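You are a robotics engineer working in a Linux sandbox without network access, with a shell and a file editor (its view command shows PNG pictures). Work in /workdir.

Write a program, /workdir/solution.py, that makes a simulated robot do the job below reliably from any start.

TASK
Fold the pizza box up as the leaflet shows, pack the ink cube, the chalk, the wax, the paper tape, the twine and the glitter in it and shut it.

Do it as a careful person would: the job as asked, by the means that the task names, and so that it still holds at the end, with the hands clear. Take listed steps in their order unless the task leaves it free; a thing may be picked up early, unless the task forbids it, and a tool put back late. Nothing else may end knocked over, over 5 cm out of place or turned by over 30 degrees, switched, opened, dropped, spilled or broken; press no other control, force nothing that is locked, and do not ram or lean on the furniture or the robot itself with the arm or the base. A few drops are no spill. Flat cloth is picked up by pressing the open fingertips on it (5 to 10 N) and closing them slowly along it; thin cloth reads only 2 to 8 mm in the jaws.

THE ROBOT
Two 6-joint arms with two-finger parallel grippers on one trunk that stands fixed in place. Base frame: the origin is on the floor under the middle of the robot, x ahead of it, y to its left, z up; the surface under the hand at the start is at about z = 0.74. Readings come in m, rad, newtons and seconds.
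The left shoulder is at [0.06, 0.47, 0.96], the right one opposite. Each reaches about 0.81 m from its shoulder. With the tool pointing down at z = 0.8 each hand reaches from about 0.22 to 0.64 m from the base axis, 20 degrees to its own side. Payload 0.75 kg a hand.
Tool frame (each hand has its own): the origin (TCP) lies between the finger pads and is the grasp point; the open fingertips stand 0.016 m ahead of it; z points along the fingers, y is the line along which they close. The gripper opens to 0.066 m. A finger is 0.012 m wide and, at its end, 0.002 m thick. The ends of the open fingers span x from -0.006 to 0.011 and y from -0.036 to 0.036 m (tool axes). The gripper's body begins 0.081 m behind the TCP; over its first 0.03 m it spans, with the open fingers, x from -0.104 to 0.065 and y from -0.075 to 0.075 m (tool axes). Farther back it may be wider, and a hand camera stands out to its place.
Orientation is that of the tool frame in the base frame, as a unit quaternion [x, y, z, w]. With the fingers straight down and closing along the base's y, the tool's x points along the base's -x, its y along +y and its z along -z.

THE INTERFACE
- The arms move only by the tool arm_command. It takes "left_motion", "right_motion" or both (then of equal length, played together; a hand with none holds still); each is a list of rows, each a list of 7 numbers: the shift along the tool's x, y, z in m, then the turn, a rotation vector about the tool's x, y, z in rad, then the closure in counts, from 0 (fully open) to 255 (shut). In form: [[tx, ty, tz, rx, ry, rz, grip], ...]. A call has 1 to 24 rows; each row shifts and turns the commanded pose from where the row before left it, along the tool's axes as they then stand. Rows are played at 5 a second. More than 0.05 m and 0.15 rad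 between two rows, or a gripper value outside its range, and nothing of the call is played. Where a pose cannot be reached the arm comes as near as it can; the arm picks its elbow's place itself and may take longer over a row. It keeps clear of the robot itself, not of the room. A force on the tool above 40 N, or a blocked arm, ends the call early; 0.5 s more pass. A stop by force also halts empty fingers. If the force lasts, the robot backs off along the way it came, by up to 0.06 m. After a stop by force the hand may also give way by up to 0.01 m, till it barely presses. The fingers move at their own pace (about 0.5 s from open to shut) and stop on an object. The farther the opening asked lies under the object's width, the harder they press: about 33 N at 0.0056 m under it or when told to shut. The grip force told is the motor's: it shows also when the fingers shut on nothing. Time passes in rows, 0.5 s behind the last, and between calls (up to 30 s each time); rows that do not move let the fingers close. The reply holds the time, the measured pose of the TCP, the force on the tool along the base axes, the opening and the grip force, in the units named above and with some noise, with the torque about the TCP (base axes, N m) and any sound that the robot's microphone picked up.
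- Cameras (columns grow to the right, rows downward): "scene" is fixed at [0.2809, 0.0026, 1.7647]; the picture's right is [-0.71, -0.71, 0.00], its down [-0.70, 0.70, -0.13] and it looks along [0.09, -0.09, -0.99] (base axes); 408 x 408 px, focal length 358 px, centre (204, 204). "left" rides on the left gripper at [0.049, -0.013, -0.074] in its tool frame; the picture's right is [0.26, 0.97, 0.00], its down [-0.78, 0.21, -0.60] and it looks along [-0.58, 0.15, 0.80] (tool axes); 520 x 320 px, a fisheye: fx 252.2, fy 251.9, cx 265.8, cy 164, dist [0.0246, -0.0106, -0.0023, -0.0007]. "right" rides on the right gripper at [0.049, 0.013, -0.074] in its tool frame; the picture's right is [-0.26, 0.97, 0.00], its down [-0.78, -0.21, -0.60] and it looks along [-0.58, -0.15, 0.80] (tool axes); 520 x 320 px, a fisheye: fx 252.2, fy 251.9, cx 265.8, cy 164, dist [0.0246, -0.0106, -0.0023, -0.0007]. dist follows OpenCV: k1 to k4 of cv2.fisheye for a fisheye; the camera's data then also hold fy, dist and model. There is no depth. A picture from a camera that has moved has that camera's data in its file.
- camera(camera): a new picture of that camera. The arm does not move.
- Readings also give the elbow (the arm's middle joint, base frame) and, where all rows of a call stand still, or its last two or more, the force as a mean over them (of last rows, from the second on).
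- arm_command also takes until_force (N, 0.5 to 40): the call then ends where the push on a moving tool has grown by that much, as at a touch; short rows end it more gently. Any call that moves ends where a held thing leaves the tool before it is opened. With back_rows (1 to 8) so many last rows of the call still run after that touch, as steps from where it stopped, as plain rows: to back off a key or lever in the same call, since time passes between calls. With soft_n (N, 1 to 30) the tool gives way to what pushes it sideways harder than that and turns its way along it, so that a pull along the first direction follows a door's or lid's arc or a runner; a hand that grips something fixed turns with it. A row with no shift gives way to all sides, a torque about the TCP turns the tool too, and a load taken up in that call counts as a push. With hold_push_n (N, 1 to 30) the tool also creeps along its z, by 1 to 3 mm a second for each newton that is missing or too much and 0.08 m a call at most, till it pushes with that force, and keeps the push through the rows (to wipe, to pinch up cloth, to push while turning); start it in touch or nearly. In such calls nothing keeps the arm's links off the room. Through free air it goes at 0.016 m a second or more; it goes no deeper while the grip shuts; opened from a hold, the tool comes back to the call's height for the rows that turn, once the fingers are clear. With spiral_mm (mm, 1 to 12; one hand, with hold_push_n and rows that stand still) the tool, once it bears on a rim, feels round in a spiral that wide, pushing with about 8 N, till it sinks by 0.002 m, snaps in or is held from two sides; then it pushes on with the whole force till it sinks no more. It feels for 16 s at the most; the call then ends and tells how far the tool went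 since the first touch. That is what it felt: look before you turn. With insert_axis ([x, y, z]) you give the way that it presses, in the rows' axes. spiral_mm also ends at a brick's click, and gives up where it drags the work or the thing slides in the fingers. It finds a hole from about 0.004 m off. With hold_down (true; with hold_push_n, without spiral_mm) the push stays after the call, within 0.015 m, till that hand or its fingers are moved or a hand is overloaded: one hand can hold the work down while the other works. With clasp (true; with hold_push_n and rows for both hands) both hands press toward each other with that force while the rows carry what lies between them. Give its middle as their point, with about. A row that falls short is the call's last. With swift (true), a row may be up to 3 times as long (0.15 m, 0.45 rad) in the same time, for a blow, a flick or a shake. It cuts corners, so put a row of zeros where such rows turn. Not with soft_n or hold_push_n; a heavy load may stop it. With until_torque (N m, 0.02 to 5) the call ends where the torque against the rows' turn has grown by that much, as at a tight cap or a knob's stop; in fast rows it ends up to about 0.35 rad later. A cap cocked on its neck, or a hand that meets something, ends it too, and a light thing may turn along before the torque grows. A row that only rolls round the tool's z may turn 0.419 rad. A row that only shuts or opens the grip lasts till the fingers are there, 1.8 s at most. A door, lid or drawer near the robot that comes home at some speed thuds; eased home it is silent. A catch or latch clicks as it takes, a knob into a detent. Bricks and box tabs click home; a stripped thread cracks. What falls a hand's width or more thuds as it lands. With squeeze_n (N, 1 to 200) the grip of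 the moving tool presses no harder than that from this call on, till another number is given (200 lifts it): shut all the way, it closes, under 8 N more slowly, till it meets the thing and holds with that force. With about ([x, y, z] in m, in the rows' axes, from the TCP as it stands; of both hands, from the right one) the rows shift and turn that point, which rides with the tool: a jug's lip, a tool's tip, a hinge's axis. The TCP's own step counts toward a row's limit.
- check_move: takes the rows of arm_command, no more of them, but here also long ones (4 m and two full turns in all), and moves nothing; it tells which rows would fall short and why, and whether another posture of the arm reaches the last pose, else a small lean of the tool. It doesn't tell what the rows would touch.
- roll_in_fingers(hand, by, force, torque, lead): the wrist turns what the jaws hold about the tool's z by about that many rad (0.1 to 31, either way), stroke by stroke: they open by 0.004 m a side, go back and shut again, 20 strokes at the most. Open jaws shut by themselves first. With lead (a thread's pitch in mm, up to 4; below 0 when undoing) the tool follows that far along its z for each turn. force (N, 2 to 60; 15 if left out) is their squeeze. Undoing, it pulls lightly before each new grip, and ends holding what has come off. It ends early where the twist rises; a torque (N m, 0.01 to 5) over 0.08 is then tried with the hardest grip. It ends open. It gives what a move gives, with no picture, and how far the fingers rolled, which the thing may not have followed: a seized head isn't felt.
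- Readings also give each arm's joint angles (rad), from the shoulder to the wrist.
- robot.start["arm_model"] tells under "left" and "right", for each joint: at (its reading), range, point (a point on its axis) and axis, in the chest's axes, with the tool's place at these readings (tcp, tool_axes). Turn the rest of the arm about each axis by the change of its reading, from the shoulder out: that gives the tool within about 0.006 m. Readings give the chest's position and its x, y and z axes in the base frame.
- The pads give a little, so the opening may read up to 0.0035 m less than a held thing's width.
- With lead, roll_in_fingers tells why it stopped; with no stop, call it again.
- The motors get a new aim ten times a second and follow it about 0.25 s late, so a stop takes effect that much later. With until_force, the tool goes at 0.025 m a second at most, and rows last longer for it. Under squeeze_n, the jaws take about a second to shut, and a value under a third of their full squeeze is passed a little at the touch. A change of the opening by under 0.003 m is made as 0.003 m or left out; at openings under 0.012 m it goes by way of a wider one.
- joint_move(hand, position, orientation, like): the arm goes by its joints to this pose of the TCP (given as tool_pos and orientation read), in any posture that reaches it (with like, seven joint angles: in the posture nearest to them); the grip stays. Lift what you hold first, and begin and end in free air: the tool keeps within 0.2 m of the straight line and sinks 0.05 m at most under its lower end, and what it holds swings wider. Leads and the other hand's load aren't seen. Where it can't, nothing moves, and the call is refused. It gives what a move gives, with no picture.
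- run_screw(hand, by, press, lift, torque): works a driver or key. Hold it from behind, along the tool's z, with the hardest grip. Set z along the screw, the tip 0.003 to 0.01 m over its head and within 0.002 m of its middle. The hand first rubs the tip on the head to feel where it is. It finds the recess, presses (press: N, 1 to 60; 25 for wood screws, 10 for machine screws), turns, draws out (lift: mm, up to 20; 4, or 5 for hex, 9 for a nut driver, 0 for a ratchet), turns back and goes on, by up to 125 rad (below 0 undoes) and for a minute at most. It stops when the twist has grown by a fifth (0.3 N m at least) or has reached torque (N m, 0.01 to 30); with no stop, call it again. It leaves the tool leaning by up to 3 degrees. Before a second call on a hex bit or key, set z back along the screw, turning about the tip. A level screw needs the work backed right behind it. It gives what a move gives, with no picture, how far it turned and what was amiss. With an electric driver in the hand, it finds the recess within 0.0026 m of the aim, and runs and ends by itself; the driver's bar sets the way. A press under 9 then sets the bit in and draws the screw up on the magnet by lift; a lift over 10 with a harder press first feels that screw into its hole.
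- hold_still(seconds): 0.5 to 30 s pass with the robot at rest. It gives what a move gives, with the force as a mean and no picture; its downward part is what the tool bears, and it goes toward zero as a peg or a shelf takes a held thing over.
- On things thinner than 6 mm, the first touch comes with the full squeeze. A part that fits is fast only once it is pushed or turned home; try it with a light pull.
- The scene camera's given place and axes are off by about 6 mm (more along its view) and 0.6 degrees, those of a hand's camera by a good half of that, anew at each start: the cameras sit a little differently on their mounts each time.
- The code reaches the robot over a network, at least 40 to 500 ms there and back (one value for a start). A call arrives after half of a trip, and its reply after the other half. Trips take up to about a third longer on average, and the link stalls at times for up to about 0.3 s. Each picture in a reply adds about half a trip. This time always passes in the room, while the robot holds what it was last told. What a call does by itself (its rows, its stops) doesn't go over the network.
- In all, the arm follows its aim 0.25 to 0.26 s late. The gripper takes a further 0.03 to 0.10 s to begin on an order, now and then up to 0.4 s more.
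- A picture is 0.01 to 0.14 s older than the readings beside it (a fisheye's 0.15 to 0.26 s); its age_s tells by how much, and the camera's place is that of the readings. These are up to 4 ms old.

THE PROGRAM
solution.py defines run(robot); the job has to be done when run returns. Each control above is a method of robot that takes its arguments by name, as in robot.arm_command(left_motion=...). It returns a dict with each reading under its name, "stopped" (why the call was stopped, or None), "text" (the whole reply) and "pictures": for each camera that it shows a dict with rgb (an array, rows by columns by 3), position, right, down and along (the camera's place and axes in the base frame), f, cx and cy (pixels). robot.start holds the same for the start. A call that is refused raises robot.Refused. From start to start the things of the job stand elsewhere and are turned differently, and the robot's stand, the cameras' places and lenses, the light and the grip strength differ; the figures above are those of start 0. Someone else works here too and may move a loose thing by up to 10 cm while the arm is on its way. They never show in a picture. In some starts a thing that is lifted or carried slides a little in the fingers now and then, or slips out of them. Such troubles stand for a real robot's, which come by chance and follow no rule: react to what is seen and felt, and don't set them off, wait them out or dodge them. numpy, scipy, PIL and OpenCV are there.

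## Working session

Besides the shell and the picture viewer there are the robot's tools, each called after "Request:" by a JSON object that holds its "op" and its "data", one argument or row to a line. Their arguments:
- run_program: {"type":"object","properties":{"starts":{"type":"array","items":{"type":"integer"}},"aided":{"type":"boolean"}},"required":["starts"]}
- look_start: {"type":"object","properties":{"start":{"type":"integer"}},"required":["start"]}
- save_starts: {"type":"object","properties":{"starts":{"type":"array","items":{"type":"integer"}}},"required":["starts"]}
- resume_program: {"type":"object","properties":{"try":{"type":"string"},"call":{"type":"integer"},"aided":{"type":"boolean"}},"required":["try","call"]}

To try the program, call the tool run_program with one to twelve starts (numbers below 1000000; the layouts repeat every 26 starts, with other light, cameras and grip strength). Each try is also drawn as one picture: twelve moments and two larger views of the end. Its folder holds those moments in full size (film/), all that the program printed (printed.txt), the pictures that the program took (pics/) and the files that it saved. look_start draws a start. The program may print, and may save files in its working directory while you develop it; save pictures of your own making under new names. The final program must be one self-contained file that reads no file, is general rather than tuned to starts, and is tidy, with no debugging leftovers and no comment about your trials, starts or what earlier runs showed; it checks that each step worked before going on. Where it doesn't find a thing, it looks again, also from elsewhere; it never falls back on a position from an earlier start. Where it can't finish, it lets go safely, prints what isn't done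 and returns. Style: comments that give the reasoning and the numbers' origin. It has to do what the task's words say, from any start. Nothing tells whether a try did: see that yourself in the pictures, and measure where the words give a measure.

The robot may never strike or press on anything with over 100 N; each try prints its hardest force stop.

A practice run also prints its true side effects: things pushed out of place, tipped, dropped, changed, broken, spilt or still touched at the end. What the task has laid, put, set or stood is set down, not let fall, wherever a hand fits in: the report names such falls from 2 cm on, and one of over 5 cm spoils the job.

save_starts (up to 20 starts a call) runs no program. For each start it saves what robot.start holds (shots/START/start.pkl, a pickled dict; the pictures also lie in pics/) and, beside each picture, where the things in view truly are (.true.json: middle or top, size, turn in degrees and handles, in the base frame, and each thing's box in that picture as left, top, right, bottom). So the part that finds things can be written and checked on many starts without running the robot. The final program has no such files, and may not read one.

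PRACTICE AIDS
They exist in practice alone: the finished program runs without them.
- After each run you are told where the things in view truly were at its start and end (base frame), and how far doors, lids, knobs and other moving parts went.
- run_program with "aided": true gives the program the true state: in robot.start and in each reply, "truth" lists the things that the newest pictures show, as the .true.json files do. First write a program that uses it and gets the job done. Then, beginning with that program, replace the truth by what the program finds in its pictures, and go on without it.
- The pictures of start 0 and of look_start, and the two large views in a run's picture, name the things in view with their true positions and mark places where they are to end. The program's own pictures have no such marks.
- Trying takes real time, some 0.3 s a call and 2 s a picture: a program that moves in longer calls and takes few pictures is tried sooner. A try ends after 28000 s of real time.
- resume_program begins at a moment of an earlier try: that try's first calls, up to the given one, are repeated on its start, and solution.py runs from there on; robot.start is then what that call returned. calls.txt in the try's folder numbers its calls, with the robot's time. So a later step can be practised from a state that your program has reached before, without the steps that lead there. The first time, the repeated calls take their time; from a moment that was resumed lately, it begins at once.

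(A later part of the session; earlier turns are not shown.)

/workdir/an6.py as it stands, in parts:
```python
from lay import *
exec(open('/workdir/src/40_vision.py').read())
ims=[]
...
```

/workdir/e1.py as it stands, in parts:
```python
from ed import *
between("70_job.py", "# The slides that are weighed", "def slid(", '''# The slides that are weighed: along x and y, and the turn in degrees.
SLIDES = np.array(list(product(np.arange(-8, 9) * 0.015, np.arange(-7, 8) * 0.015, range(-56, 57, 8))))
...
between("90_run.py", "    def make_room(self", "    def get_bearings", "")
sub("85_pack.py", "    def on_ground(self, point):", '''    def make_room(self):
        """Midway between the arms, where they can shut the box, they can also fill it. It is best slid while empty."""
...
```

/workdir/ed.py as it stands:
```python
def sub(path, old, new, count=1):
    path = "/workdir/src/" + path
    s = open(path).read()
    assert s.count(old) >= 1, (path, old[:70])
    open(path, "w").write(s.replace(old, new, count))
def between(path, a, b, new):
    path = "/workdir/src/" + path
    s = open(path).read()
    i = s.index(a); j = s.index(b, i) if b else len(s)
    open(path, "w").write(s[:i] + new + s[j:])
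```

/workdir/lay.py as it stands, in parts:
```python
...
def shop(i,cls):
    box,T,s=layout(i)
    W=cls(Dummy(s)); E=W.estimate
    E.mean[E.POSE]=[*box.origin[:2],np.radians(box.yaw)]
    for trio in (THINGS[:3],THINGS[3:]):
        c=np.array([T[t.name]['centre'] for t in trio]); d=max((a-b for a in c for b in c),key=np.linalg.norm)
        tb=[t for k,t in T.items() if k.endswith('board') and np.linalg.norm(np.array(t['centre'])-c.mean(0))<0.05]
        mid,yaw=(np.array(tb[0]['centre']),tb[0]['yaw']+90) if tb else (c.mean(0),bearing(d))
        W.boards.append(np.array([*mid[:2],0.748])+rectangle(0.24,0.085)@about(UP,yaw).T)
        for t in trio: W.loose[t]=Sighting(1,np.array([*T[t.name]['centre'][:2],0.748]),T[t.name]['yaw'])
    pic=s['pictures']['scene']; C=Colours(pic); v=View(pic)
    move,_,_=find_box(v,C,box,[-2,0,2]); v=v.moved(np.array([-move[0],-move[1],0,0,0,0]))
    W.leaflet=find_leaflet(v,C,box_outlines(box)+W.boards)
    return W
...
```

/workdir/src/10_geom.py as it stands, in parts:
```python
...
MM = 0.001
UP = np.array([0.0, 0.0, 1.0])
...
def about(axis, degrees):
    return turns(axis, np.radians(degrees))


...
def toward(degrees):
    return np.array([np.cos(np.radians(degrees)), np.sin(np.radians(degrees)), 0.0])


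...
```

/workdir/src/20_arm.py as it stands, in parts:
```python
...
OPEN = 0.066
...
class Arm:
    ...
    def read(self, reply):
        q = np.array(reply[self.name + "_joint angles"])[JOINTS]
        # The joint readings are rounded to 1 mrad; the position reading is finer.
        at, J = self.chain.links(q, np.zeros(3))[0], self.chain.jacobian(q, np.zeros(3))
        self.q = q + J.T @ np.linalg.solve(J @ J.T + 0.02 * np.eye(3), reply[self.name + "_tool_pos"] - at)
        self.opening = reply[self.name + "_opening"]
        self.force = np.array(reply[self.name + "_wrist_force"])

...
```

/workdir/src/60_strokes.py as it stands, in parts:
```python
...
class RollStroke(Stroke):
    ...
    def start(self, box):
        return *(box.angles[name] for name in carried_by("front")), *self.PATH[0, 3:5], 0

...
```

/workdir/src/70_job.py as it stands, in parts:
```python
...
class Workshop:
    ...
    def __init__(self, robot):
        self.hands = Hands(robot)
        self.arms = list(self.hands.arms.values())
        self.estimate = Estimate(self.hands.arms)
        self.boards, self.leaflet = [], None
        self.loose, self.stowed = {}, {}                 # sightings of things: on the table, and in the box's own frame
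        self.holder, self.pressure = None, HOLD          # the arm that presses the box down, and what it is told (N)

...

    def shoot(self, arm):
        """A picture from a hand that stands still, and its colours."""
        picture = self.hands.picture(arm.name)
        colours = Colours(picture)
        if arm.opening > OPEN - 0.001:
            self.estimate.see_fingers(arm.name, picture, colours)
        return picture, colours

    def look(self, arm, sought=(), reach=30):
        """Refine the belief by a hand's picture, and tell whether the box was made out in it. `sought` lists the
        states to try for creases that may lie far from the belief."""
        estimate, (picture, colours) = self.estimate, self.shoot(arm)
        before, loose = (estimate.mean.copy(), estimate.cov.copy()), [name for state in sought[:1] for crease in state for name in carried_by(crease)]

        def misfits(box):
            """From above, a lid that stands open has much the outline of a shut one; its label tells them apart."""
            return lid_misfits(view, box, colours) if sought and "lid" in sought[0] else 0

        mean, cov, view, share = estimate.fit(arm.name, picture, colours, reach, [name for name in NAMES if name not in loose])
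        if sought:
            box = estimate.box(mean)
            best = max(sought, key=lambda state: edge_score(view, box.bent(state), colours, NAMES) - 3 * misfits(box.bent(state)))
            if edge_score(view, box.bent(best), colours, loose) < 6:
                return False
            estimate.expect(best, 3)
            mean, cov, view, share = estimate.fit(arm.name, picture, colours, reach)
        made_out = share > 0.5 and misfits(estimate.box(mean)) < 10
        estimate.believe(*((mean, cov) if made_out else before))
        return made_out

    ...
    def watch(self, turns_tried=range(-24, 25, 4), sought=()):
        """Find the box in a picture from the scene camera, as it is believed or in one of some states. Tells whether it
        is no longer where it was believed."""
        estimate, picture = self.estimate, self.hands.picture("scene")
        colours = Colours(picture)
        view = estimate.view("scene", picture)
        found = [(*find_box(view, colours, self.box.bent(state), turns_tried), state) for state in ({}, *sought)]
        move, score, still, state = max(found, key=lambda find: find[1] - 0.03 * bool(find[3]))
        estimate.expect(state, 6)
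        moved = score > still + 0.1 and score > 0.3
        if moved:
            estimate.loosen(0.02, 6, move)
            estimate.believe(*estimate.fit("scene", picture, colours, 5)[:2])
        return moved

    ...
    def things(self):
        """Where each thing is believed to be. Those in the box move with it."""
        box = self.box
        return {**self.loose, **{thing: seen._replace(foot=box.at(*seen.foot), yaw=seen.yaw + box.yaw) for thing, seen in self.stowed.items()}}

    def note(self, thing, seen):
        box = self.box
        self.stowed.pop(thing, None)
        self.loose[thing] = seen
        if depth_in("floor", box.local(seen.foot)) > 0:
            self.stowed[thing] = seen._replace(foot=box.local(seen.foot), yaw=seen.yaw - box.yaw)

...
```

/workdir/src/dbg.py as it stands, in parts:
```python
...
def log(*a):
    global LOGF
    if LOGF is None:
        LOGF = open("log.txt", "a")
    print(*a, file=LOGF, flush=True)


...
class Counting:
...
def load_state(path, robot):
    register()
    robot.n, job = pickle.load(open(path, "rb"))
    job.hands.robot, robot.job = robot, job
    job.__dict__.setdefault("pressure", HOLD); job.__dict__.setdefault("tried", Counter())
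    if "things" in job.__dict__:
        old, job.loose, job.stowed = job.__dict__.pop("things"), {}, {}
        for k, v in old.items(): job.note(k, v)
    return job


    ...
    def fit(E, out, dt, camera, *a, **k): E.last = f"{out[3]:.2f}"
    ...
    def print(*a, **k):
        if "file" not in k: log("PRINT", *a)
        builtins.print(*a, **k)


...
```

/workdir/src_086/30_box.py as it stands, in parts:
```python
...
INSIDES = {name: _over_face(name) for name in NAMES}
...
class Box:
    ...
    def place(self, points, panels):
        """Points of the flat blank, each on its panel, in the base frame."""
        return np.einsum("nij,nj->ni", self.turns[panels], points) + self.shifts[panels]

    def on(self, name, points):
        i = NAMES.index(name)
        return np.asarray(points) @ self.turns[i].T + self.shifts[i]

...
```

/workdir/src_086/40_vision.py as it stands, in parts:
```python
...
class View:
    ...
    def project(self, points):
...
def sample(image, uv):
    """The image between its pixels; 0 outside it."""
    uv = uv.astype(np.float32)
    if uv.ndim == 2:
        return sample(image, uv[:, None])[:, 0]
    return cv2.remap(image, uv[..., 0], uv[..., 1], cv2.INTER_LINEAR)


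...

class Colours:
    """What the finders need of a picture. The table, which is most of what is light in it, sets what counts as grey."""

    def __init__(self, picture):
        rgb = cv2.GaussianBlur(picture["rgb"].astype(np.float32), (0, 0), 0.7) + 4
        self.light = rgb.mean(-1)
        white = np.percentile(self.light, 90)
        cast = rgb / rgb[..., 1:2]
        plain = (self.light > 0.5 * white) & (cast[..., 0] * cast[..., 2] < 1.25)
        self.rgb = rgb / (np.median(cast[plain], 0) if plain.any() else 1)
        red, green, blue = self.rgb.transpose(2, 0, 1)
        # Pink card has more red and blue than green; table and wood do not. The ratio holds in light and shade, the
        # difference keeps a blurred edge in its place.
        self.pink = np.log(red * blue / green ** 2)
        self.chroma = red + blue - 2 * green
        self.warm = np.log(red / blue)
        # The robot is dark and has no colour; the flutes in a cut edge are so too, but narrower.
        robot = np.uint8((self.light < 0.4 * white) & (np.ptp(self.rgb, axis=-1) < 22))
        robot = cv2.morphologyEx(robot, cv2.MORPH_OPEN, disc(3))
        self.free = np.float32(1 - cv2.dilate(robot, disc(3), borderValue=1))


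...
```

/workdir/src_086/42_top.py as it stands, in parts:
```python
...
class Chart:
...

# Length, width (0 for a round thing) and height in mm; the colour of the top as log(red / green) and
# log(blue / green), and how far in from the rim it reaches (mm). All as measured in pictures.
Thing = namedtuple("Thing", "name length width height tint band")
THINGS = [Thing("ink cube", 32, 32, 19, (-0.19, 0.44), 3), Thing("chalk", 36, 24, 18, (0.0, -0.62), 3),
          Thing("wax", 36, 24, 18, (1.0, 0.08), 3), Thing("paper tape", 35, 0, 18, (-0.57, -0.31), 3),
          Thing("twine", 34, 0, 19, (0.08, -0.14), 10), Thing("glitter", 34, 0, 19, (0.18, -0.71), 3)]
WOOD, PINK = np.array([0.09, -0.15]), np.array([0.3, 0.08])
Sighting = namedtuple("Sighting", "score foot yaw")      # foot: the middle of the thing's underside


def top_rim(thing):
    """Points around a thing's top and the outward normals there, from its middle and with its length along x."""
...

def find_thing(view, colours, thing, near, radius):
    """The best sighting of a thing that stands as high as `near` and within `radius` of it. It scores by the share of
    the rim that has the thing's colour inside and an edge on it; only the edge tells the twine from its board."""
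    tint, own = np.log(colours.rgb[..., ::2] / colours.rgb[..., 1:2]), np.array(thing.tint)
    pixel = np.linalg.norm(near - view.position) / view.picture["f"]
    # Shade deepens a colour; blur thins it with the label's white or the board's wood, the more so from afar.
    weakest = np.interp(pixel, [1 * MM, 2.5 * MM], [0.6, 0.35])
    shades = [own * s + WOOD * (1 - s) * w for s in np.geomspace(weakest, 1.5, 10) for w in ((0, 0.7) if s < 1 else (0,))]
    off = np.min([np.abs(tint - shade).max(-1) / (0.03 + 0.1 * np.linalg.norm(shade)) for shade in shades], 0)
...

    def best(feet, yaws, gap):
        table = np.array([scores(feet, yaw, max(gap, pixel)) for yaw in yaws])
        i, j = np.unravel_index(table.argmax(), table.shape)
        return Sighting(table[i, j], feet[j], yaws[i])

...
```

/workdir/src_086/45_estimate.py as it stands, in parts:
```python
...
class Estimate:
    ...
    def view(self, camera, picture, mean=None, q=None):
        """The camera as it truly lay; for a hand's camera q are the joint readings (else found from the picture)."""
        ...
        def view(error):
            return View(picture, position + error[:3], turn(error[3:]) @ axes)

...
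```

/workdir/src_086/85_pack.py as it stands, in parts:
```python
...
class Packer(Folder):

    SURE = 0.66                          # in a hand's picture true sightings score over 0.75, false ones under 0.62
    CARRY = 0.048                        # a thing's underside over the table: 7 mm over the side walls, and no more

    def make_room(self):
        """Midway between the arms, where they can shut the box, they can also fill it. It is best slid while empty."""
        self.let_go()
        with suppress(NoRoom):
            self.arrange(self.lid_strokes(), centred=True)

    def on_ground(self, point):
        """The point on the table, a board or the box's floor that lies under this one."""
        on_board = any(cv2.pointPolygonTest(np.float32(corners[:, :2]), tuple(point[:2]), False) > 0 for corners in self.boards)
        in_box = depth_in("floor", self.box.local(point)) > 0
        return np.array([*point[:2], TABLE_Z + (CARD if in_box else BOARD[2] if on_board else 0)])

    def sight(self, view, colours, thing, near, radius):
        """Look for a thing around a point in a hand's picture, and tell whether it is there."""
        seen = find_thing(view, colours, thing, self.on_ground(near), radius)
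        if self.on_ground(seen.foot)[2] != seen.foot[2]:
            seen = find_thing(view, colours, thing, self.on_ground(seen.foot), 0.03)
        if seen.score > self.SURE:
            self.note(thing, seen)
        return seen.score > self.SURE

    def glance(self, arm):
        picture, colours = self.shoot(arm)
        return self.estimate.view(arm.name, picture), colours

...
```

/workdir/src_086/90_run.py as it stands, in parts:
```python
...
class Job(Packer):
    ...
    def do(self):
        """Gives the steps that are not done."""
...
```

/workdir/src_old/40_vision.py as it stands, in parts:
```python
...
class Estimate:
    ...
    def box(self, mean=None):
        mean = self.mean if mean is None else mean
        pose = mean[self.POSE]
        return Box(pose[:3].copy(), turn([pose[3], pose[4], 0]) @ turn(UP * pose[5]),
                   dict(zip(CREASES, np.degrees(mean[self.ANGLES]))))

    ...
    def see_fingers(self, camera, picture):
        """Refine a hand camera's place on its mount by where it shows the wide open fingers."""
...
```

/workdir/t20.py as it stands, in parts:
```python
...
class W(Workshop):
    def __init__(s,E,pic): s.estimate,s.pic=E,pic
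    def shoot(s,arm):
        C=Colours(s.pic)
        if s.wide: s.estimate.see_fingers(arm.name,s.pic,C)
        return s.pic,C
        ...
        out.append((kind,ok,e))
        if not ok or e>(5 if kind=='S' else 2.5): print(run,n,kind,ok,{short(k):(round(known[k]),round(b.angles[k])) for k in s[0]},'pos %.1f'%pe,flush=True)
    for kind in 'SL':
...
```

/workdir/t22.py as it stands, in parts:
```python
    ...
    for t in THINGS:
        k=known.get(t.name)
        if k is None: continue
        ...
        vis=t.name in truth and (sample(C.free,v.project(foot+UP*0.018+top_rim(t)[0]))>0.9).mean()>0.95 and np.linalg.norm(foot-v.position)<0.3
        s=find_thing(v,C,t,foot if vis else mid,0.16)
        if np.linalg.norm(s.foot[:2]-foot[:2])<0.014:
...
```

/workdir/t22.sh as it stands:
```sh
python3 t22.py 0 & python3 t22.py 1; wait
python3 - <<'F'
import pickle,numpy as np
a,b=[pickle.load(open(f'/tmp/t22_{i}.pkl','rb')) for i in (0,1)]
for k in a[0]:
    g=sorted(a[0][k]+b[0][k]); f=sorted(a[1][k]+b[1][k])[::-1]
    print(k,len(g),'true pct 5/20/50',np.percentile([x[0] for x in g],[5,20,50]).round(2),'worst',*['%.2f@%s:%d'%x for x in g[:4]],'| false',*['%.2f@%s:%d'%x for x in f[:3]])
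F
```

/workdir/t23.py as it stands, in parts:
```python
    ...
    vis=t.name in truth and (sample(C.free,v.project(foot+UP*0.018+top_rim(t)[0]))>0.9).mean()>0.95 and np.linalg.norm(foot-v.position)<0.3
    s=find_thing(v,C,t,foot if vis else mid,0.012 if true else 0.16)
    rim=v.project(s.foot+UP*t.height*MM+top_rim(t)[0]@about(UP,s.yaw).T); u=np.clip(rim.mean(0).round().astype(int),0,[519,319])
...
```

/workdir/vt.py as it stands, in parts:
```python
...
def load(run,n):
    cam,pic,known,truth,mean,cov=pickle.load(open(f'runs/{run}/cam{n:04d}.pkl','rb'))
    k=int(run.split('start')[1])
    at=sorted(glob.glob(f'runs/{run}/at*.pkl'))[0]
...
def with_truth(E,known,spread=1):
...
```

View /workdir/v/a.png

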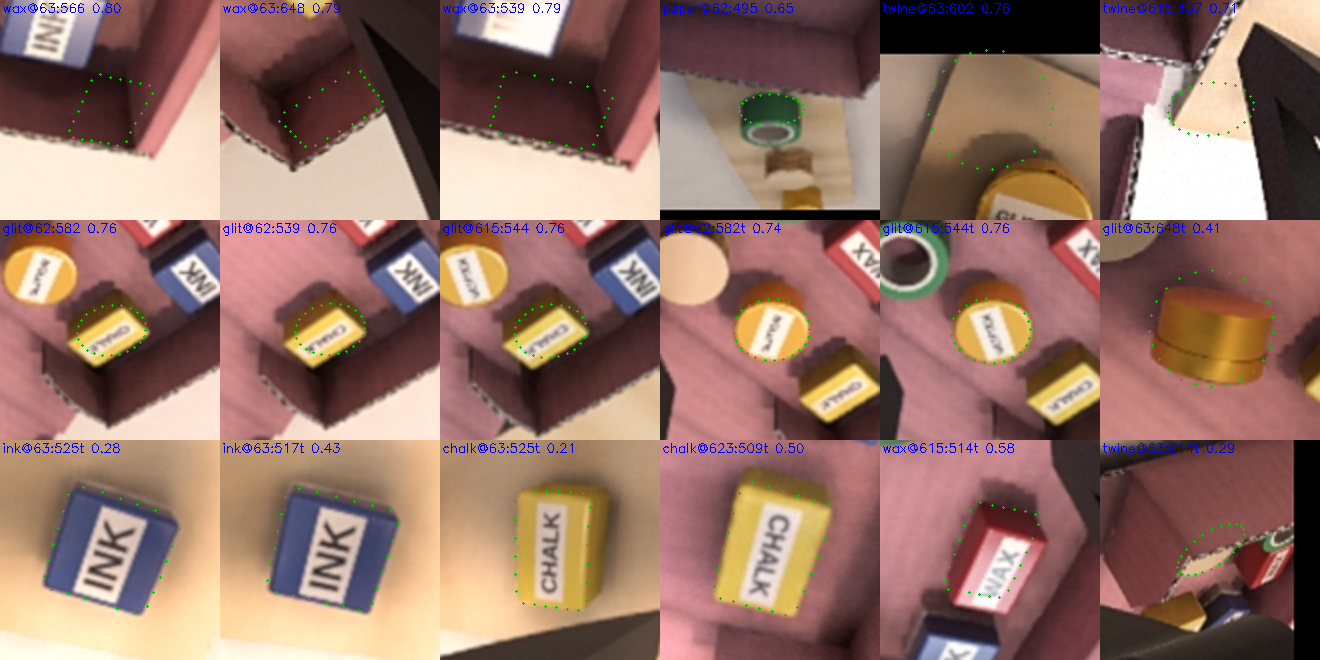

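```bash
cd /workdir; export OMP_NUM_THREADS=1 OPENBLAS_NUM_THREADS=1; cat > t24.py <<'E'
from vt import *
import os
def cast_of(pic):
    rgb = cv2.GaussianBlur(pic["rgb"].astype(np.float32), (0, 0), 0.7) + 4
    light = rgb.mean(-1); white = np.percentile(light, 90); cast = rgb / rgb[..., 1:2]
    plain = (light > 0.5 * white) & (cast[..., 0] * cast[..., 2] < 1.25)
    return np.log(np.median(cast[plain], 0))[::2], white
if __name__=="__main__":
  for s in (0,2,3,15,23):
    out={}
    for f in sorted(glob.glob(f'runs/086_start{s}/cam*.pkl')):
        cam,pic=pickle.load(open(f,'rb'))[:2]; c,w=cast_of(pic); out.setdefault(cam,[]).append([*c*100,w])
    for cam,v in out.items():
        v=np.array(v); print(s,cam,len(v),'r',np.percentile(v[:,0],[0,10,50,90,100]).round(),'b',np.percentile(v[:,1],[0,10,50,90,100]).round(),'white',np.percentile(v[:,2],[0,50,100]).round())
E
python3 t24.py
```

```text
0 scene 27 r [9. 9. 9. 9. 9.] b [-4. -4. -4. -4. -4.] white [245. 247. 249.]
0 left 52 r [0. 3. 4. 5. 6.] b [-3. -1. -1. -0.  3.] white [162. 237. 259.]
0 right 48 r [5. 5. 6. 7. 7.] b [-5. -5. -4. -3. -1.] white [176. 216. 248.]
2 scene 29 r [ 9. 10. 10. 10. 10.] b [-6. -6. -6. -6. -6.] white [224. 225. 228.]
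2 left 60 r [5. 5. 6. 6. 7.] b [-4. -4. -3. -3.  1.] white [167. 215. 249.]
2 right 44 r [ 9. 10. 11. 11. 12.] b [-9. -8. -7. -6. -4.] white [170. 207. 230.]
3 scene 49 r [12. 12. 12. 12. 13.] b [-9. -9. -9. -8. -8.] white [241. 241. 244.]
3 left 82 r [ 0.  1.  8. 13. 14.] b [-11. -10.  -9.  -8.  -2.] white [184. 247. 259.]
3 right 70 r [11. 12. 12. 13. 15.] b [-12. -11. -10.  -9.  -8.] white [148. 201. 227.]
15 scene 28 r [6. 6. 6. 6. 6.] b [-4. -4. -4. -4. -4.] white [222. 225. 229.]
15 left 49 r [4. 5. 5. 6. 6.] b [-2. -1. -1. -0.  1.] white [179. 229. 256.]
15 right 49 r [4. 6. 7. 8. 8.] b [-5. -5. -4. -3. -1.] white [174. 219. 258.]
23 scene 37 r [11. 11. 11. 11. 11.] b [-7. -7. -7. -7. -7.] white [232. 243. 244.]
23 left 95 r [0. 0. 3. 8. 9.] b [-5. -4. -2. -0. -0.] white [219. 259. 259.]
23 right 35 r [6. 6. 7. 8. 8.] b [-5. -5. -4. -3. -2.] white [178. 208. 248.]
```

```bash
cd /workdir; export OMP_NUM_THREADS=1 OPENBLAS_NUM_THREADS=1; sed -i 's/< 1.25)$/< 1.25) \& (rgb.max(-1) < 253)/; s/for s in (0,2,3,15,23)/for s in (0,3,23)/' t24.py; python3 t24.py; cat > t25.py <<'E'
# colours of tops, sides, labels with a running cast
from t24 import *
import re
S={}
for s in (0,2,3,15,23):
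    run=f'086_start{s}'; casts={}
    for f in sorted(glob.glob(f'runs/{run}/cam*.pkl')):
        n=int(f[-8:-4]); E,cam,pic,known,truth=load(run,n) if n>440 else (None,*pickle.load(open(f,'rb'))[:4])
        casts.setdefault(cam,[]).append(cast_of(pic)[0])
        if E is None or cam=='scene' or (s==3 and n>600) or (s==23 and n>540): continue
        rgb = cv2.GaussianBlur(pic["rgb"].astype(np.float32), (0, 0), 0.7) + 4
        tint=np.float32(np.log(rgb[...,::2]/rgb[...,1:2])-np.median(casts[cam],0)); light=np.float32(np.log(rgb.mean(-1))); C=Colours(pic); v=E.view(cam,pic)
        for t in THINGS:
            k=truth.get(t.name)
            if not k or k[2]>0.76: continue
            foot=np.array([k[0],k[1],k[2]-t.height/2000])
            if (sample(C.free,v.project(foot+UP*0.018+top_rim(t)[0]))>0.9).mean()<0.95 or np.linalg.norm(foot-v.position)>0.3: continue
            f=find_thing(v,C,t,foot,0.012)
            if f.score<0.6: continue
            p,nm=(x@about(UP,f.yaw).T for x in top_rim(t)); top=f.foot+UP*t.height*MM; facing=((v.position-top-p)*nm).sum(1)/np.linalg.norm(v.position-top)>0.2
            parts={'band':top+p-nm*2.5*MM,'mid':top+np.outer(np.linspace(-8,8,9),toward(f.yaw))*MM,'side':(top+p-UP*0.008)[facing],'out':(top+p+nm*3*MM)[((v.position-top-p)*nm).sum(1)<0]}
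            l0=np.median(sample(light,v.project(parts['band'])))
            for name,q in parts.items():
                if len(q)>2: S.setdefault((t.name,name+('B' if name=='out' and k[2]<0.755 else '')),[]).append([*np.median(sample(tint,v.project(q)),0),np.median(sample(light,v.project(q)))-l0])
for k,v in sorted(S.items()):
    p=np.percentile(v,[3,50,97],axis=0).T*100; print(k,len(v),*[x.round().astype(int) for x in p])
E
python3 t25.py
```

```text
0 scene 27 r [10. 10. 10. 10. 10.] b [-4. -4. -4. -4. -4.] white [245. 247. 249.]
0 left 52 r [3. 3. 5. 6. 7.] b [-3. -2. -1. -0.  3.] white [162. 237. 259.]
0 right 48 r [5. 5. 6. 7. 7.] b [-5. -5. -4. -3. -1.] white [176. 216. 248.]
3 scene 49 r [13. 13. 13. 13. 13.] b [-9. -9. -9. -9. -9.] white [241. 241. 244.]
3 left 82 r [12. 13. 14. 15. 20.] b [-23. -11. -10.  -8.  -6.] white [184. 247. 259.]
3 right 70 r [11. 12. 12. 13. 15.] b [-12. -11. -10.  -9.  -8.] white [148. 201. 227.]
23 scene 37 r [11. 11. 11. 11. 11.] b [-7. -7. -7. -7. -7.] white [232. 243. 244.]
23 left 95 r [ 8.  8. 10. 14. 15.] b [-14. -12.  -5.  -2.  -0.] white [219. 259. 259.]
23 right 35 r [6. 7. 7. 8. 8.] b [-5. -5. -4. -3. -1.] white [178. 208. 248.]
('chalk', 'band') 22 [-12   5   8] [-67 -62 -49] [0 0 0]
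('chalk', 'mid') 22 [-6 -3  1] [-4  4  7] [-19  -5   2]
('chalk', 'out') 15 [-9  7  9] [-21 -14 -11] [-28   1   8]
('chalk', 'outB') 7 [31 32 33] [0 6 8] [-45 -39 -27]
('chalk', 'side') 22 [11 20 22] [-92 -84 -47] [-103  -72  -25]
('glitter', 'band') 14 [15 19 21] [-78 -66 -60] [0 0 0]
('glitter', 'mid') 14 [-6 -3  0] [-2  1  3] [15 26 40]
('glitter', 'out') 4 [8 9 9] [-17 -16 -15] [-8 -1 13]
('glitter', 'outB') 10 [30 30 33] [-11   6   8] [-46 -18 -13]
('glitter', 'side') 12 [27 47 56] [-96 -57 -23] [-83 -72 -33]
('ink cube', 'band') 18 [-32 -23 -16] [38 49 55] [0 0 0]
('ink cube', 'mid') 18 [-7 -3 -2] [4 5 7] [15 34 62]
('ink cube', 'out') 9 [ 8 10 10] [-19 -17 -14] [29 57 66]
('ink cube', 'outB') 9 [31 32 33] [6 8 9] [-31  21  26]
('ink cube', 'side') 11 [ 1  5 21] [-2  4  9] [-24   1  18]
('paper tape', 'band') 7 [-64 -55 -48] [-35 -33 -27] [0 0 0]
('paper tape', 'mid') 7 [ 6 13 33] [-21  -7   7] [-83  -5  -3]
('paper tape', 'out') 4 [ 7  9 10] [-20 -17 -15] [38 44 48]
('paper tape', 'outB') 3 [32 33 33] [6 6 7] [1 1 5]
('paper tape', 'side') 6 [-54 -38   3] [-44 -33 -14] [-97 -42 -22]
('twine', 'band') 18 [ 6  7 10] [-16 -14 -13] [0 0 0]
('twine', 'mid') 18 [6 7 9] [-16 -14 -12] [-5  0  3]
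('twine', 'out') 5 [7 9 9] [-17 -15 -13] [-23  -7  -5]
('twine', 'outB') 13 [29 31 33] [-3  7  8] [-85 -36  -2]
('twine', 'side') 18 [24 32 41] [-42 -36 -22] [-188 -112  -62]
('wax', 'band') 52 [ 61  80 101] [ 4  7 11] [0 0 0]
('wax', 'mid') 52 [-5 -3  1] [2 5 8] [19 34 65]
('wax', 'out') 27 [-1  7 10] [-15 -13  -9] [21 55 72]
('wax', 'outB') 25 [25 34 37] [-1  7 10] [-30  -2  33]
('wax', 'side') 45 [35 74 99] [-15   7  13] [-107  -54   -3]
```

```bash
cd /workdir; export OMP_NUM_THREADS=1 OPENBLAS_NUM_THREADS=1; python3 - <<'E'
from ed import *
between("40_vision.py","class Colours:","        red, green, blue =",'''class Colours:
    """What the finders need of a picture. The table, which is most of what is light in it and not burnt out, sets what
    counts as grey. `casts` gathers that over one camera's pictures, since a board may fill a single one."""

    def __init__(self, picture, casts):
        rgb = cv2.GaussianBlur(picture["rgb"].astype(np.float32), (0, 0), 0.7) + 4
        self.light = rgb.mean(-1)
        white = np.percentile(self.light, 90)
        cast = rgb / rgb[..., 1:2]
        plain = (self.light > 0.5 * white) & (cast[..., 0] * cast[..., 2] < 1.25) & (rgb.max(-1) < 253)
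        if plain.any():
            casts.append(np.median(cast[plain], 0))
        self.rgb = rgb / (np.median(casts, 0) if casts else 1)
''')
between("42_top.py","# Length, width (0 for a round thing)","Sighting = ",'''# Length, width (0 for a round thing) and height in mm; the colour of the top as log(red / green) and
# log(blue / green); and that of its middle and of its side where they tell it from shade or wood. All as measured in
# pictures.
Thing = namedtuple("Thing", "name length width height tint middle side", defaults=[None, None])
WHITE, WOOD, PINK = (-0.03, 0.04), (0.08, -0.15), (0.31, 0.07)
THINGS = [Thing("ink cube", 32, 32, 19, (-0.23, 0.49), WHITE), Thing("chalk", 36, 24, 18, (0.03, -0.62), WHITE),
          Thing("wax", 36, 24, 18, (0.9, 0.07), WHITE), Thing("paper tape", 35, 0, 18, (-0.55, -0.33)),
          Thing("twine", 34, 0, 19, WOOD, WOOD, (0.32, -0.36)), Thing("glitter", 34, 0, 19, (0.19, -0.68), WHITE)]
''')
between("42_top.py","def find_thing(","    def best(feet",'''def find_thing(view, colours, thing, near, radius, taken=()):
    """The best sighting of a thing that stands as high as `near`, within `radius` of it and not where others do. It
    scores by the share of the rim that has the thing's colour inside and an edge on it."""
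    tint = np.log(colours.rgb[..., ::2] / colours.rgb[..., 1:2])
    pixel = np.linalg.norm(near - view.position) / view.picture["f"]
    # Shade deepens a colour; blur thins it with the label's white or the board's wood, the more so from afar.
    weakest = np.interp(pixel, [1 * MM, 2.5 * MM], [0.6, 0.35])
    shades = [np.multiply(thing.tint, s) + np.multiply(WOOD, (1 - s) * w)
              for s in np.geomspace(weakest, 1.5, 10) for w in ((0, 0.7) if s < 1 else (0,))]
    off = np.min([np.abs(tint - shade).max(-1) / (0.03 + 0.1 * np.linalg.norm(shade)) for shade in shades], 0)
    alike = np.float32(np.clip(2 - off, 0, 1) * (np.abs(tint - PINK).max(-1) > 0.08))
    logs, top = np.float32(np.log(colours.rgb)), thing.height * MM * UP

    def shows(colour, points):
        return np.clip(2 - np.abs(sample(tint, view.project(points)) - colour).max(-1) / 0.1, 0, 1)

    def edge_at(rims, gaps):
        inner, outer = (sample(logs, view.project(rims + way * gaps)) for way in (-1, 1))
        return np.abs(outer - inner).max(-1) * (outer[..., 0] > 0)

    def scores(feet, yaw, gap):
        points, normals = (part @ about(UP, yaw).T for part in top_rim(thing))
        rims = feet[:, None] + points
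        facing = ((view.position - rims) * normals).sum(-1) / np.linalg.norm(view.position - near)
        # Glare can bleach all of a top but its rounded edge.
        inside = np.maximum(*(sample(alike, view.project(rims + top - normals * max(mm * MM, pixel))) for mm in (0.9, 2.5)))
        edge = np.maximum(edge_at(rims + top, gap * normals), edge_at(rims, gap * normals) * (facing > 0))
        score = (inside * edge / (edge + 0.05)).mean(1)
        if thing.middle and pixel < 1.5 * MM:
            score *= 0.5 + 0.5 * shows(thing.middle, feet[:, None] + top + 0.2 * points[::4]).mean(1)
        if thing.side and pixel < 1.5 * MM:
            weights = np.clip(facing / 0.1 - 1, 0, 1)
            score *= 0.5 + 0.5 * ((weights * shows(thing.side, rims + top / 2)).sum(1) + 0.8) / (weights.sum(1) + 1)
        for other in taken:
            score *= np.linalg.norm((feet - other)[:, :2], axis=1) > 0.02
        return score

''')
sub("70_job.py",'''        self.boards, self.leaflet = [], None
''','''        self.boards, self.leaflet = [], None
        self.casts = {"left": [], "right": [], "scene": []}
''')
between("70_job.py","    def shoot(self, arm):","    def look(",'''    def shoot(self, camera):
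        """A picture, from a hand only while that stands still, and its colours."""
        picture = self.hands.picture(camera)
        colours = Colours(picture, self.casts[camera])
        if camera != "scene" and self.hands.arms[camera].opening > OPEN - 0.001:
            self.estimate.see_fingers(camera, picture, colours)
        return picture, colours

''')
sub("70_job.py","self.estimate, self.shoot(arm)","self.estimate, self.shoot(arm.name)")
sub("70_job.py",'''        estimate, picture = self.estimate, self.hands.picture("scene")
        colours = Colours(picture)
''','''        estimate, (picture, colours) = self.estimate, self.shoot("scene")
''',2)
sub("85_pack.py","self.shoot(arm)","self.shoot(arm.name)")
between("85_pack.py","        seen = find_thing(view, colours, thing, self.on_ground(near), radius)","        if seen.score > self.SURE",'''        taken = [seen.foot for other, seen in self.things.items() if other is not thing and seen.score > 0]
        seen = find_thing(view, colours, thing, self.on_ground(near), radius, taken)
        if self.on_ground(seen.foot)[2] != seen.foot[2]:
            seen = find_thing(view, colours, thing, self.on_ground(seen.foot), 0.03, taken)
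''')
sub("dbg.py",'''job.__dict__.setdefault("tried", Counter())''','''job.__dict__.setdefault("tried", Counter()); job.__dict__.setdefault("casts", {"left": [], "right": [], "scene": []})''')
E
cat >> lay.py <<'E'

# old checkpoints hold things with other fields; offline tools use a cast per run and camera
_CASTS={}
def casts_for(run,cam):
    if run not in _CASTS:
        _CASTS[run]={"left":[],"right":[],"scene":[]}
        for f in sorted(glob.glob(f'/workdir/runs/{run}/cam*.pkl'))[::3]:
            c,pic=pickle.load(open(f,'rb'))[:2]; Colours(pic,_CASTS[run][c])
    return list(_CASTS[run][cam])
E
sed -i 's/C=Colours(pic); v=View(pic)/C=Colours(pic,[]); v=View(pic)/' lay.py
sed -i 's/C=Colours(pic)/C=Colours(pic,casts_for(run,cam))/' vt.py t22.py t23.py
sed -i "s/s=find_thing(v,C,t,foot if vis else mid,0.16)/s=find_thing(v,C,t,foot if vis else mid,0.16,[np.array(known[o.name][:3]) for o in THINGS if o is not t and o.name in known])/; s/k=known.get(t.name)/k=known.get(t.name)\n        if k and (k[4]>10 or k[2]>0.762): continue/" t22.py
sed -i "s/0.012 if true else 0.16)/0.012 if true else 0.16,[np.array(known[o.name][:3]) for o in THINGS if o is not t and o.name in known])/" t23.py
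time bash t22.sh
```

```text
ink cube 17 true pct 5/20/50 [0.82 0.83 0.87] worst 0.81@63:523 0.82@63:519 0.82@63:527 0.83@60:461 | false 0.00@63:650 0.00@63:638 0.00@63:614
chalk 23 true pct 5/20/50 [0.63 0.79 0.86] worst 0.51@63:542 0.62@63:544 0.71@623:487 0.78@63:527 | false 0.22@62:542 0.20@63:638 0.19@60:465
wax 40 true pct 5/20/50 [0.57 0.81 0.86] worst 0.00@615:514 0.00@63:566 0.60@623:522 0.61@623:528 | false 0.40@63:648 0.40@63:566 0.39@63:539
paper tape 3 true pct 5/20/50 [0.92 0.92 0.92] worst 0.92@62:542 0.92@62:552 0.93@60:507 | false 0.68@62:495 0.66@615:499 0.02@623:509
twine 13 true pct 5/20/50 [0.   0.73 0.81] worst 0.00@63:590 0.00@63:614 0.72@60:520 0.75@615:516 | false 0.60@63:602 0.56@63:590 0.55@63:578
glitter 9 true pct 5/20/50 [0.79 0.85 0.9 ] worst 0.77@62:582 0.81@615:544 0.87@60:532 0.90@615:529 | false 0.29@63:539 0.27@63:527 0.27@63:523
real	1m2.545s
user	2m1.729s
sys	0m0.723s
```

```bash
cd /workdir; export OMP_NUM_THREADS=1 OPENBLAS_NUM_THREADS=1; python3 t23.py wax@63:566t wax@615:514t wax@623:522t chalk@63:542t chalk@63:544t twine@63:590t twine@63:590 twine@63:602 twine@63:578 wax@615:514 paper@615:499 twine@60:520t
```

```text
(no output)
```

View /workdir/v/a.png

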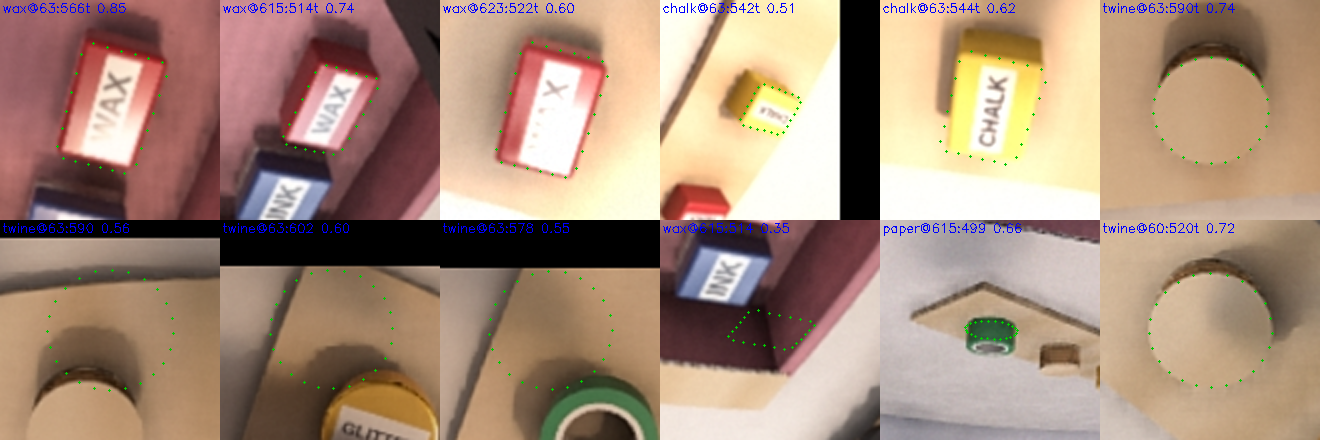

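```bash
cd /workdir; export OMP_NUM_THREADS=1 OPENBLAS_NUM_THREADS=1; python3 - <<'E'
from ed import *
sub("40_vision.py",'''        self.rgb = rgb / (np.median(casts, 0) if casts else 1)
''','''        self.rgb = np.float32(rgb / (np.median(casts, 0) if casts else 1))
        self.rgb = np.where(rgb > 255, self.rgb.max(-1, keepdims=True), self.rgb)      # burnt out is at least as bright
''')
between("85_pack.py","        seen = find_thing(view, colours, thing, self.on_ground(near), radius, taken)","        if seen.score > self.SURE",'''        seen = max((find_thing(view, colours, thing, self.on_ground(near), r, taken) for r in (0.015, radius)), key=lambda s: s.score)
        if self.on_ground(seen.foot)[2] != seen.foot[2]:
            seen = find_thing(view, colours, thing, self.on_ground(seen.foot), 0.03, taken)
''')
sub("42_top.py","        score = (inside * edge / (edge + 0.05)).mean(1)\n","        score = (inside * edge ** 2 / (edge ** 2 + 0.05 ** 2)).mean(1)\n")
E
python3 - <<'E'
s=open('/workdir/t22.py').read()
s=s.replace("s=find_thing(v,C,t,foot if vis else mid,0.16,[np.array(known[o.name][:3]) for o in THINGS if o is not t and o.name in known])","s=max((find_thing(v,C,t,foot if vis else mid,r,[np.array(known[o.name][:3]) for o in THINGS if o is not t and o.name in known]) for r in (0.015,0.16)),key=lambda s:s.score)")
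open('/workdir/t22.py','w').write(s)
s=open('/workdir/t20.py').read()
s=s.replace("""    def __init__(s,E,pic): s.estimate,s.pic=E,pic
    def shoot(s,arm):
        C=Colours(s.pic)
        if s.wide: s.estimate.see_fingers(arm.name,s.pic,C)""","""    def __init__(s,E,pic): s.estimate,s.pic=E,pic
    def shoot(s,cam):
        C=Colours(s.pic,casts_for(run,cam))
        if s.wide: s.estimate.see_fingers(cam,s.pic,C)""").replace("else 2.5)","else 9)")
open('/workdir/t20.py','w').write(s)
E
bash t22.sh; cat > t26.py <<'E'
from vt import *
for run in ('086_start3','086_start23','086_start0'):
    out=[]
    for f in sorted(glob.glob(f'runs/{run}/cam*.pkl'))[:110:2]:
        n=int(f[-8:-4]); E,cam,pic,known,truth=load(run,n)
        if cam!='left': continue
        with_truth(E,known); C=Colours(pic,casts_for(run,cam)); m,c,v,share=E.fit(cam,pic,C,30)
        b=E.box(m); pts=np.vstack([b.on(k,INSIDES[k]) for k in ('floor','lid')]); uv=v.project(pts); ok=sample(C.free,uv)>0.9
        out.append((share,np.percentile(sample(C.pink,uv)[ok],10) if ok.any() else 1))
    print(run,np.array(out).T.round(2).tolist())
E
python3 t26.py
```

```text
ink cube 17 true pct 5/20/50 [0.9  0.91 0.94] worst 0.90@63:519 0.90@63:523 0.90@63:527 0.91@60:461 | false 0.00@63:650 0.00@63:638 0.00@63:614
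chalk 23 true pct 5/20/50 [0.86 0.9  0.96] worst 0.84@63:542 0.86@615:499 0.89@63:527 0.90@63:523 | false 0.25@62:542 0.22@63:638 0.22@60:465
wax 40 true pct 5/20/50 [0.72 0.89 0.95] worst 0.67@623:522 0.67@623:528 0.72@623:516 0.81@615:514 | false 0.45@63:648 0.43@63:539 0.42@63:650
paper tape 3 true pct 5/20/50 [0.99 0.99 0.99] worst 0.99@60:507 0.99@62:542 0.99@62:552 | false 0.76@62:495 0.74@615:499 0.03@623:509
twine 13 true pct 5/20/50 [0.46 0.81 0.91] worst 0.00@63:614 0.77@60:520 0.80@63:590 0.82@615:516 | false 0.64@63:602 0.60@62:510 0.56@63:578
glitter 9 true pct 5/20/50 [0.87 0.94 0.99] worst 0.85@62:582 0.89@615:544 0.97@60:532 0.99@60:520 | false 0.32@63:539 0.30@63:527 0.30@63:523
086_start3 [[0.89, 0.82, 0.99, 0.81, 0.91, 0.92, 0.99, 0.94, 0.88, 0.97, 0.83, 0.93, 0.96, 0.97, 0.98, 0.93, 0.99, 0.95, 0.86, 0.89, 0.99, 0.91, 0.69, 0.0, 0.0, 0.0], [0.32, 0.33, 0.34, 0.33, 0.36, 0.36, 0.31, 0.33, 0.29, 0.31, 0.34, 0.34, 0.36, 0.32, 0.33, 0.35, 0.35, 0.35, 0.34, 0.35, 0.34, 0.3, 0.36, 1.0, 1.0, 1.0]]
086_start23 [[0.71, 0.8, 0.79, 0.4, 0.93, 0.74, 0.82, 0.74, 0.79, 0.63, 0.77, 0.94, 1.0, 0.88, 0.9, 0.89, 0.78, 0.85, 0.76, 0.86, 0.88, 0.78, 0.94, 0.9], [0.22, 0.34, 0.33, 0.21, 0.33, 0.2, 0.3, 0.28, 0.35, 0.24, 0.24, 0.31, 0.34, 0.34, 0.35, 0.36, 0.32, 0.26, 0.29, 0.09, 0.34, 0.33, 0.22, 0.33]]
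086_start0 [[0.91, 0.8, 0.89, 0.96, 1.0, 0.98, 0.96, 0.9, 1.0, 0.99, 0.99, 0.88, 0.99, 0.96, 0.98, 0.85, 0.97, 0.71, 0.91, 0.0, 0.0, 0.0, 0.98, 0.96, 0.96, 0.89, 1.0], [0.35, 0.35, 0.35, 0.35, 0.37, 0.37, 0.34, 0.36, 0.34, 0.34, 0.34, 0.36, 0.35, 0.36, 0.36, 0.37, 0.37, 0.36, 0.35, 1.0, 1.0, 1.0, 0.31, 0.36, 0.36, 0.02, 0.1]]
```

```bash
cd /workdir; export OMP_NUM_THREADS=1 OPENBLAS_NUM_THREADS=1; grep "look l" runs/086_start23/log.txt | head -16 | awk '{for(i=1;i<=NF;i++) if($i=="True"||$i=="False") printf "%s:%s ",$1,$(i+1)}'; echo; cat > t27.py <<'E'
from vt import *
run='086_start23'; ims=[]
for n in map(int,sys.argv[1:]):
    E,cam,pic,known,truth=load(run,n); C=Colours(pic,casts_for(run,cam))
    ims.append(np.hstack([pic['rgb'][...,::-1],cv2.cvtColor(np.uint8(np.clip(C.pink*500,0,255)),cv2.COLOR_GRAY2BGR)]))
    p=pic['rgb'][(C.pink>0.12)&(C.free>0)]; print(n,cam,np.percentile(p,[50,90,99],axis=0).tolist(),np.median(casts_for(run,cam),0).round(3).tolist())
cv2.imwrite('v/a.png',np.vstack(ims))
E
python3 t27.py 11 ; python3 - <<'E'
import glob,pickle,numpy as np
o=[]
for f in sorted(glob.glob('/workdir/shots/*/start.pkl')):
    P=pickle.load(open(f,'rb'))['pictures']
    for c in ('left','right','scene'):
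        r=P[c]['rgb'].astype(float); pink=(r[...,0]>r[...,1]+30)&(r[...,2]>r[...,1]-12)&(r[...,0]>120)
        if pink.sum()>500: o.append((np.percentile(r[pink][:,1],80),np.percentile(r[pink][:,0],80),f.split('/')[-2],c))
o.sort(); print(len(o),o[:3],o[-7:])
E
```

```text
[7]:0.84 [9]:0.86 [12]:0.79 [14]:0.61 [31]:0.85 [80]:0.75 [104]:0.90 [112]:0.86 [116]:0.61 [133]:0.90 [154]:0.96 [160]:0.83 [165]:0.92 [171]:0.91 [180]:0.77 [186]:0.85 
77 [(np.float64(130.0), np.float64(188.0), '14', 'left'), (np.float64(135.0), np.float64(195.0), '9', 'scene'), (np.float64(137.0), np.float64(196.0), '18', 'right')] [(np.float64(173.0), np.float64(250.0), '1', 'right'), (np.float64(175.0), np.float64(244.0), '12', 'right'), (np.float64(177.0), np.float64(247.0), '15', 'right'), (np.float64(180.0), np.float64(255.0), '7', 'left'), (np.float64(186.0), np.float64(255.0), '21', 'right'), (np.float64(195.0), np.float64(255.0), '21', 'left'), (np.float64(196.0), np.float64(255.0), '25', 'left')]Traceback (most recent call last):
  File "/workdir/t27.py", line 4, in <module>
    E,cam,pic,known,truth=load(run,n); C=Colours(pic,casts_for(run,cam))
                          ~~~~^^^^^^^
  File "/workdir/vt.py", line 3, in load
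    cam,pic,known,truth,mean,cov=pickle.load(open(f'runs/{run}/cam{n:04d}.pkl','rb'))
                                             ~~~~^^^^^^^^^^^^^^^^^^^^^^^^^^^^^^^^^^^
FileNotFoundError: [Errno 2] No such file or directory: 'runs/086_start23/cam0011.pkl'
```

```bash
cd /workdir; export OMP_NUM_THREADS=1 OPENBLAS_NUM_THREADS=1; python3 t27.py 14 116
```

```text
14 left [[232.0, 160.0, 167.0], [255.0, 200.0, 206.0], [255.0, 211.0, 218.0]] [1.1080000400543213, 1.0, 0.9509999752044678]
116 left [[211.0, 139.0, 147.0], [253.0, 174.0, 180.0], [255.0, 188.0, 192.0]] [1.1080000400543213, 1.0, 0.9509999752044678]
```

View /workdir/v/a.png

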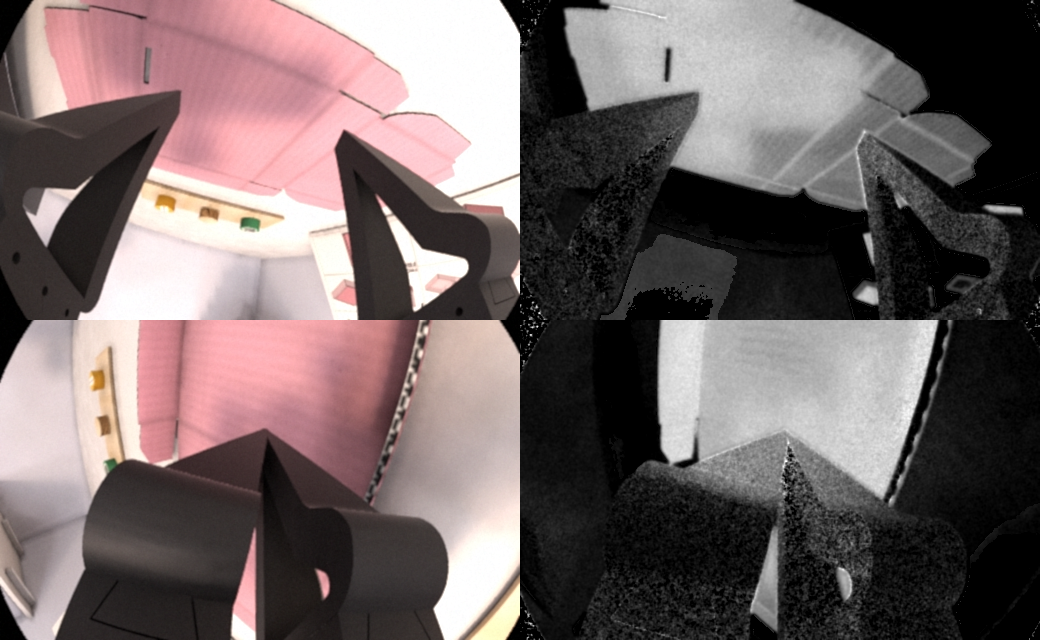

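```bash
cd /workdir; export OMP_NUM_THREADS=1 OPENBLAS_NUM_THREADS=1; python3 - <<'E'
from ed import *
sub("40_vision.py",'''        self.rgb = np.where(rgb > 255, self.rgb.max(-1, keepdims=True), self.rgb)      # burnt out is at least as bright
''','''        burnt = rgb > 255
        self.rgb = np.where(burnt, np.maximum(self.rgb, self.rgb[..., 1:2]), self.rgb)
''')
sub("40_vision.py",'''        # difference keeps a blurred edge in its place.
        self.pink = np.log(red * blue / green ** 2)
''','''        # difference keeps a blurred edge in its place. The card reads 0.35, but only half of that with its red burnt out.
        pink = np.log(red * blue / green ** 2)
        self.pink = np.where(burnt[..., 0] & ~burnt[..., 1], np.maximum(pink, np.minimum(2 * pink, 0.35)), pink)
''')
between("85_pack.py","        seen = max((find_thing(view","    def glance(",'''        there, around = (find_thing(view, colours, thing, self.on_ground(near), reach, taken) for reach in (0.015, radius))
        if self.on_ground(around.foot)[2] != around.foot[2]:
            around = find_thing(view, colours, thing, self.on_ground(around.foot), 0.03, taken)
        seen = max(there._replace(score=there.score + 0.15), around, key=lambda sighting: sighting.score)
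        if seen.score > self.SURE:
            self.note(thing, seen)
        return seen.score > self.SURE

''')
sub("85_pack.py","SURE = 0.66                          # in a hand's picture true sightings score over 0.75, false ones under 0.62",
 "SURE = 0.72                          # in a hand's picture true sightings score 0.8 (in glare 0.65), false ones 0.6")
sub("85_pack.py",'''"""Look for a thing around a point in a hand's picture, and tell whether it is there."""''','''"""Look for a thing around a point in a hand's picture, and tell whether it is there. Right at the point less
        evidence will do."""''')
E
python3 t26.py | grep start23; python3 t20.py 0 '086_*' > f_a.txt 2>&1 & python3 t20.py 1 '086_*' > f_b.txt 2>&1; wait; cat f_a.txt f_b.txt
```

```text
086_start23 [[0.9, 0.8, 0.8, 0.92, 0.92, 0.88, 0.92, 0.79, 0.88, 0.93, 0.85, 0.94, 1.0, 0.9, 0.92, 0.89, 0.78, 0.85, 0.79, 0.87, 0.88, 0.78, 0.94, 0.91], [0.35, 0.34, 0.34, 0.35, 0.34, 0.35, 0.35, 0.35, 0.35, 0.35, 0.35, 0.35, 0.34, 0.34, 0.35, 0.36, 0.35, 0.35, 0.35, 0.09, 0.34, 0.34, 0.35, 0.34]]
086_start0 353 S False {'w+': (96, 7)} pos 1.1
086_start1 112 S False {'s-': (28, 3)} pos 5.2
086_start1 123 S False {'s-': (28, 6)} pos 5.5
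086_start1 128 S False {'s-': (28, 6)} pos 5.5
086_start1 286 S True {'front': (0, 3), 'top': (16, 6), 'inner': (0, 3)} pos 2.2
086_start12 301 S True {'front': (0, 2), 'top': (18, 12), 'inner': (1, 2)} pos 7.0
086_start12 357 S True {'front': (0, 2), 'top': (18, 12), 'inner': (1, 3)} pos 7.0
086_start19 186 S False {'fe-': (-23, -9)} pos 8.0
086_start2 399 S False {'w+': (96, 7)} pos 2.6
086_start2 444 L True {'flap': (6, 15)} pos 0.6
086_start23 415 S False {'w+': (97, 29)} pos 2.9
086_start3 208 L True {'front': (0, 4), 'top': (15, 2)} pos 1.8
086_start7 104 S True {'s+': (31, 24)} pos 7.0
S 57 of 64 err 50/90/max [0.5 4.5 9.6]
L 18 of 18 err 50/90/max [ 3.1  7.7 12.4]
086_start0 212 S True {'front': (51, 47), 'top': (18, 26), 'inner': (2, -2)} pos 3.5
086_start1 110 S False {'s-': (28, 3)} pos 5.2
086_start1 115 S False {'s-': (28, 3)} pos 5.2
086_start1 125 S False {'s-': (28, 6)} pos 5.5
086_start1 136 S False {'s-': (28, 21)} pos 2.3
086_start12 272 S True {'front': (0, 8), 'top': (17, -1), 'inner': (0, 2)} pos 8.3
086_start12 329 S True {'front': (0, 4), 'top': (18, 6), 'inner': (1, 3)} pos 6.9
086_start15 581 S True {'back': (87, 87), 'lid': (96, 90), 'flap': (83, 88)} pos 2.1
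S 61 of 65 err 50/90/max [ 0.7  4.6 17.6]
L 17 of 17 err 50/90/max [2.  4.7 6. ]
```

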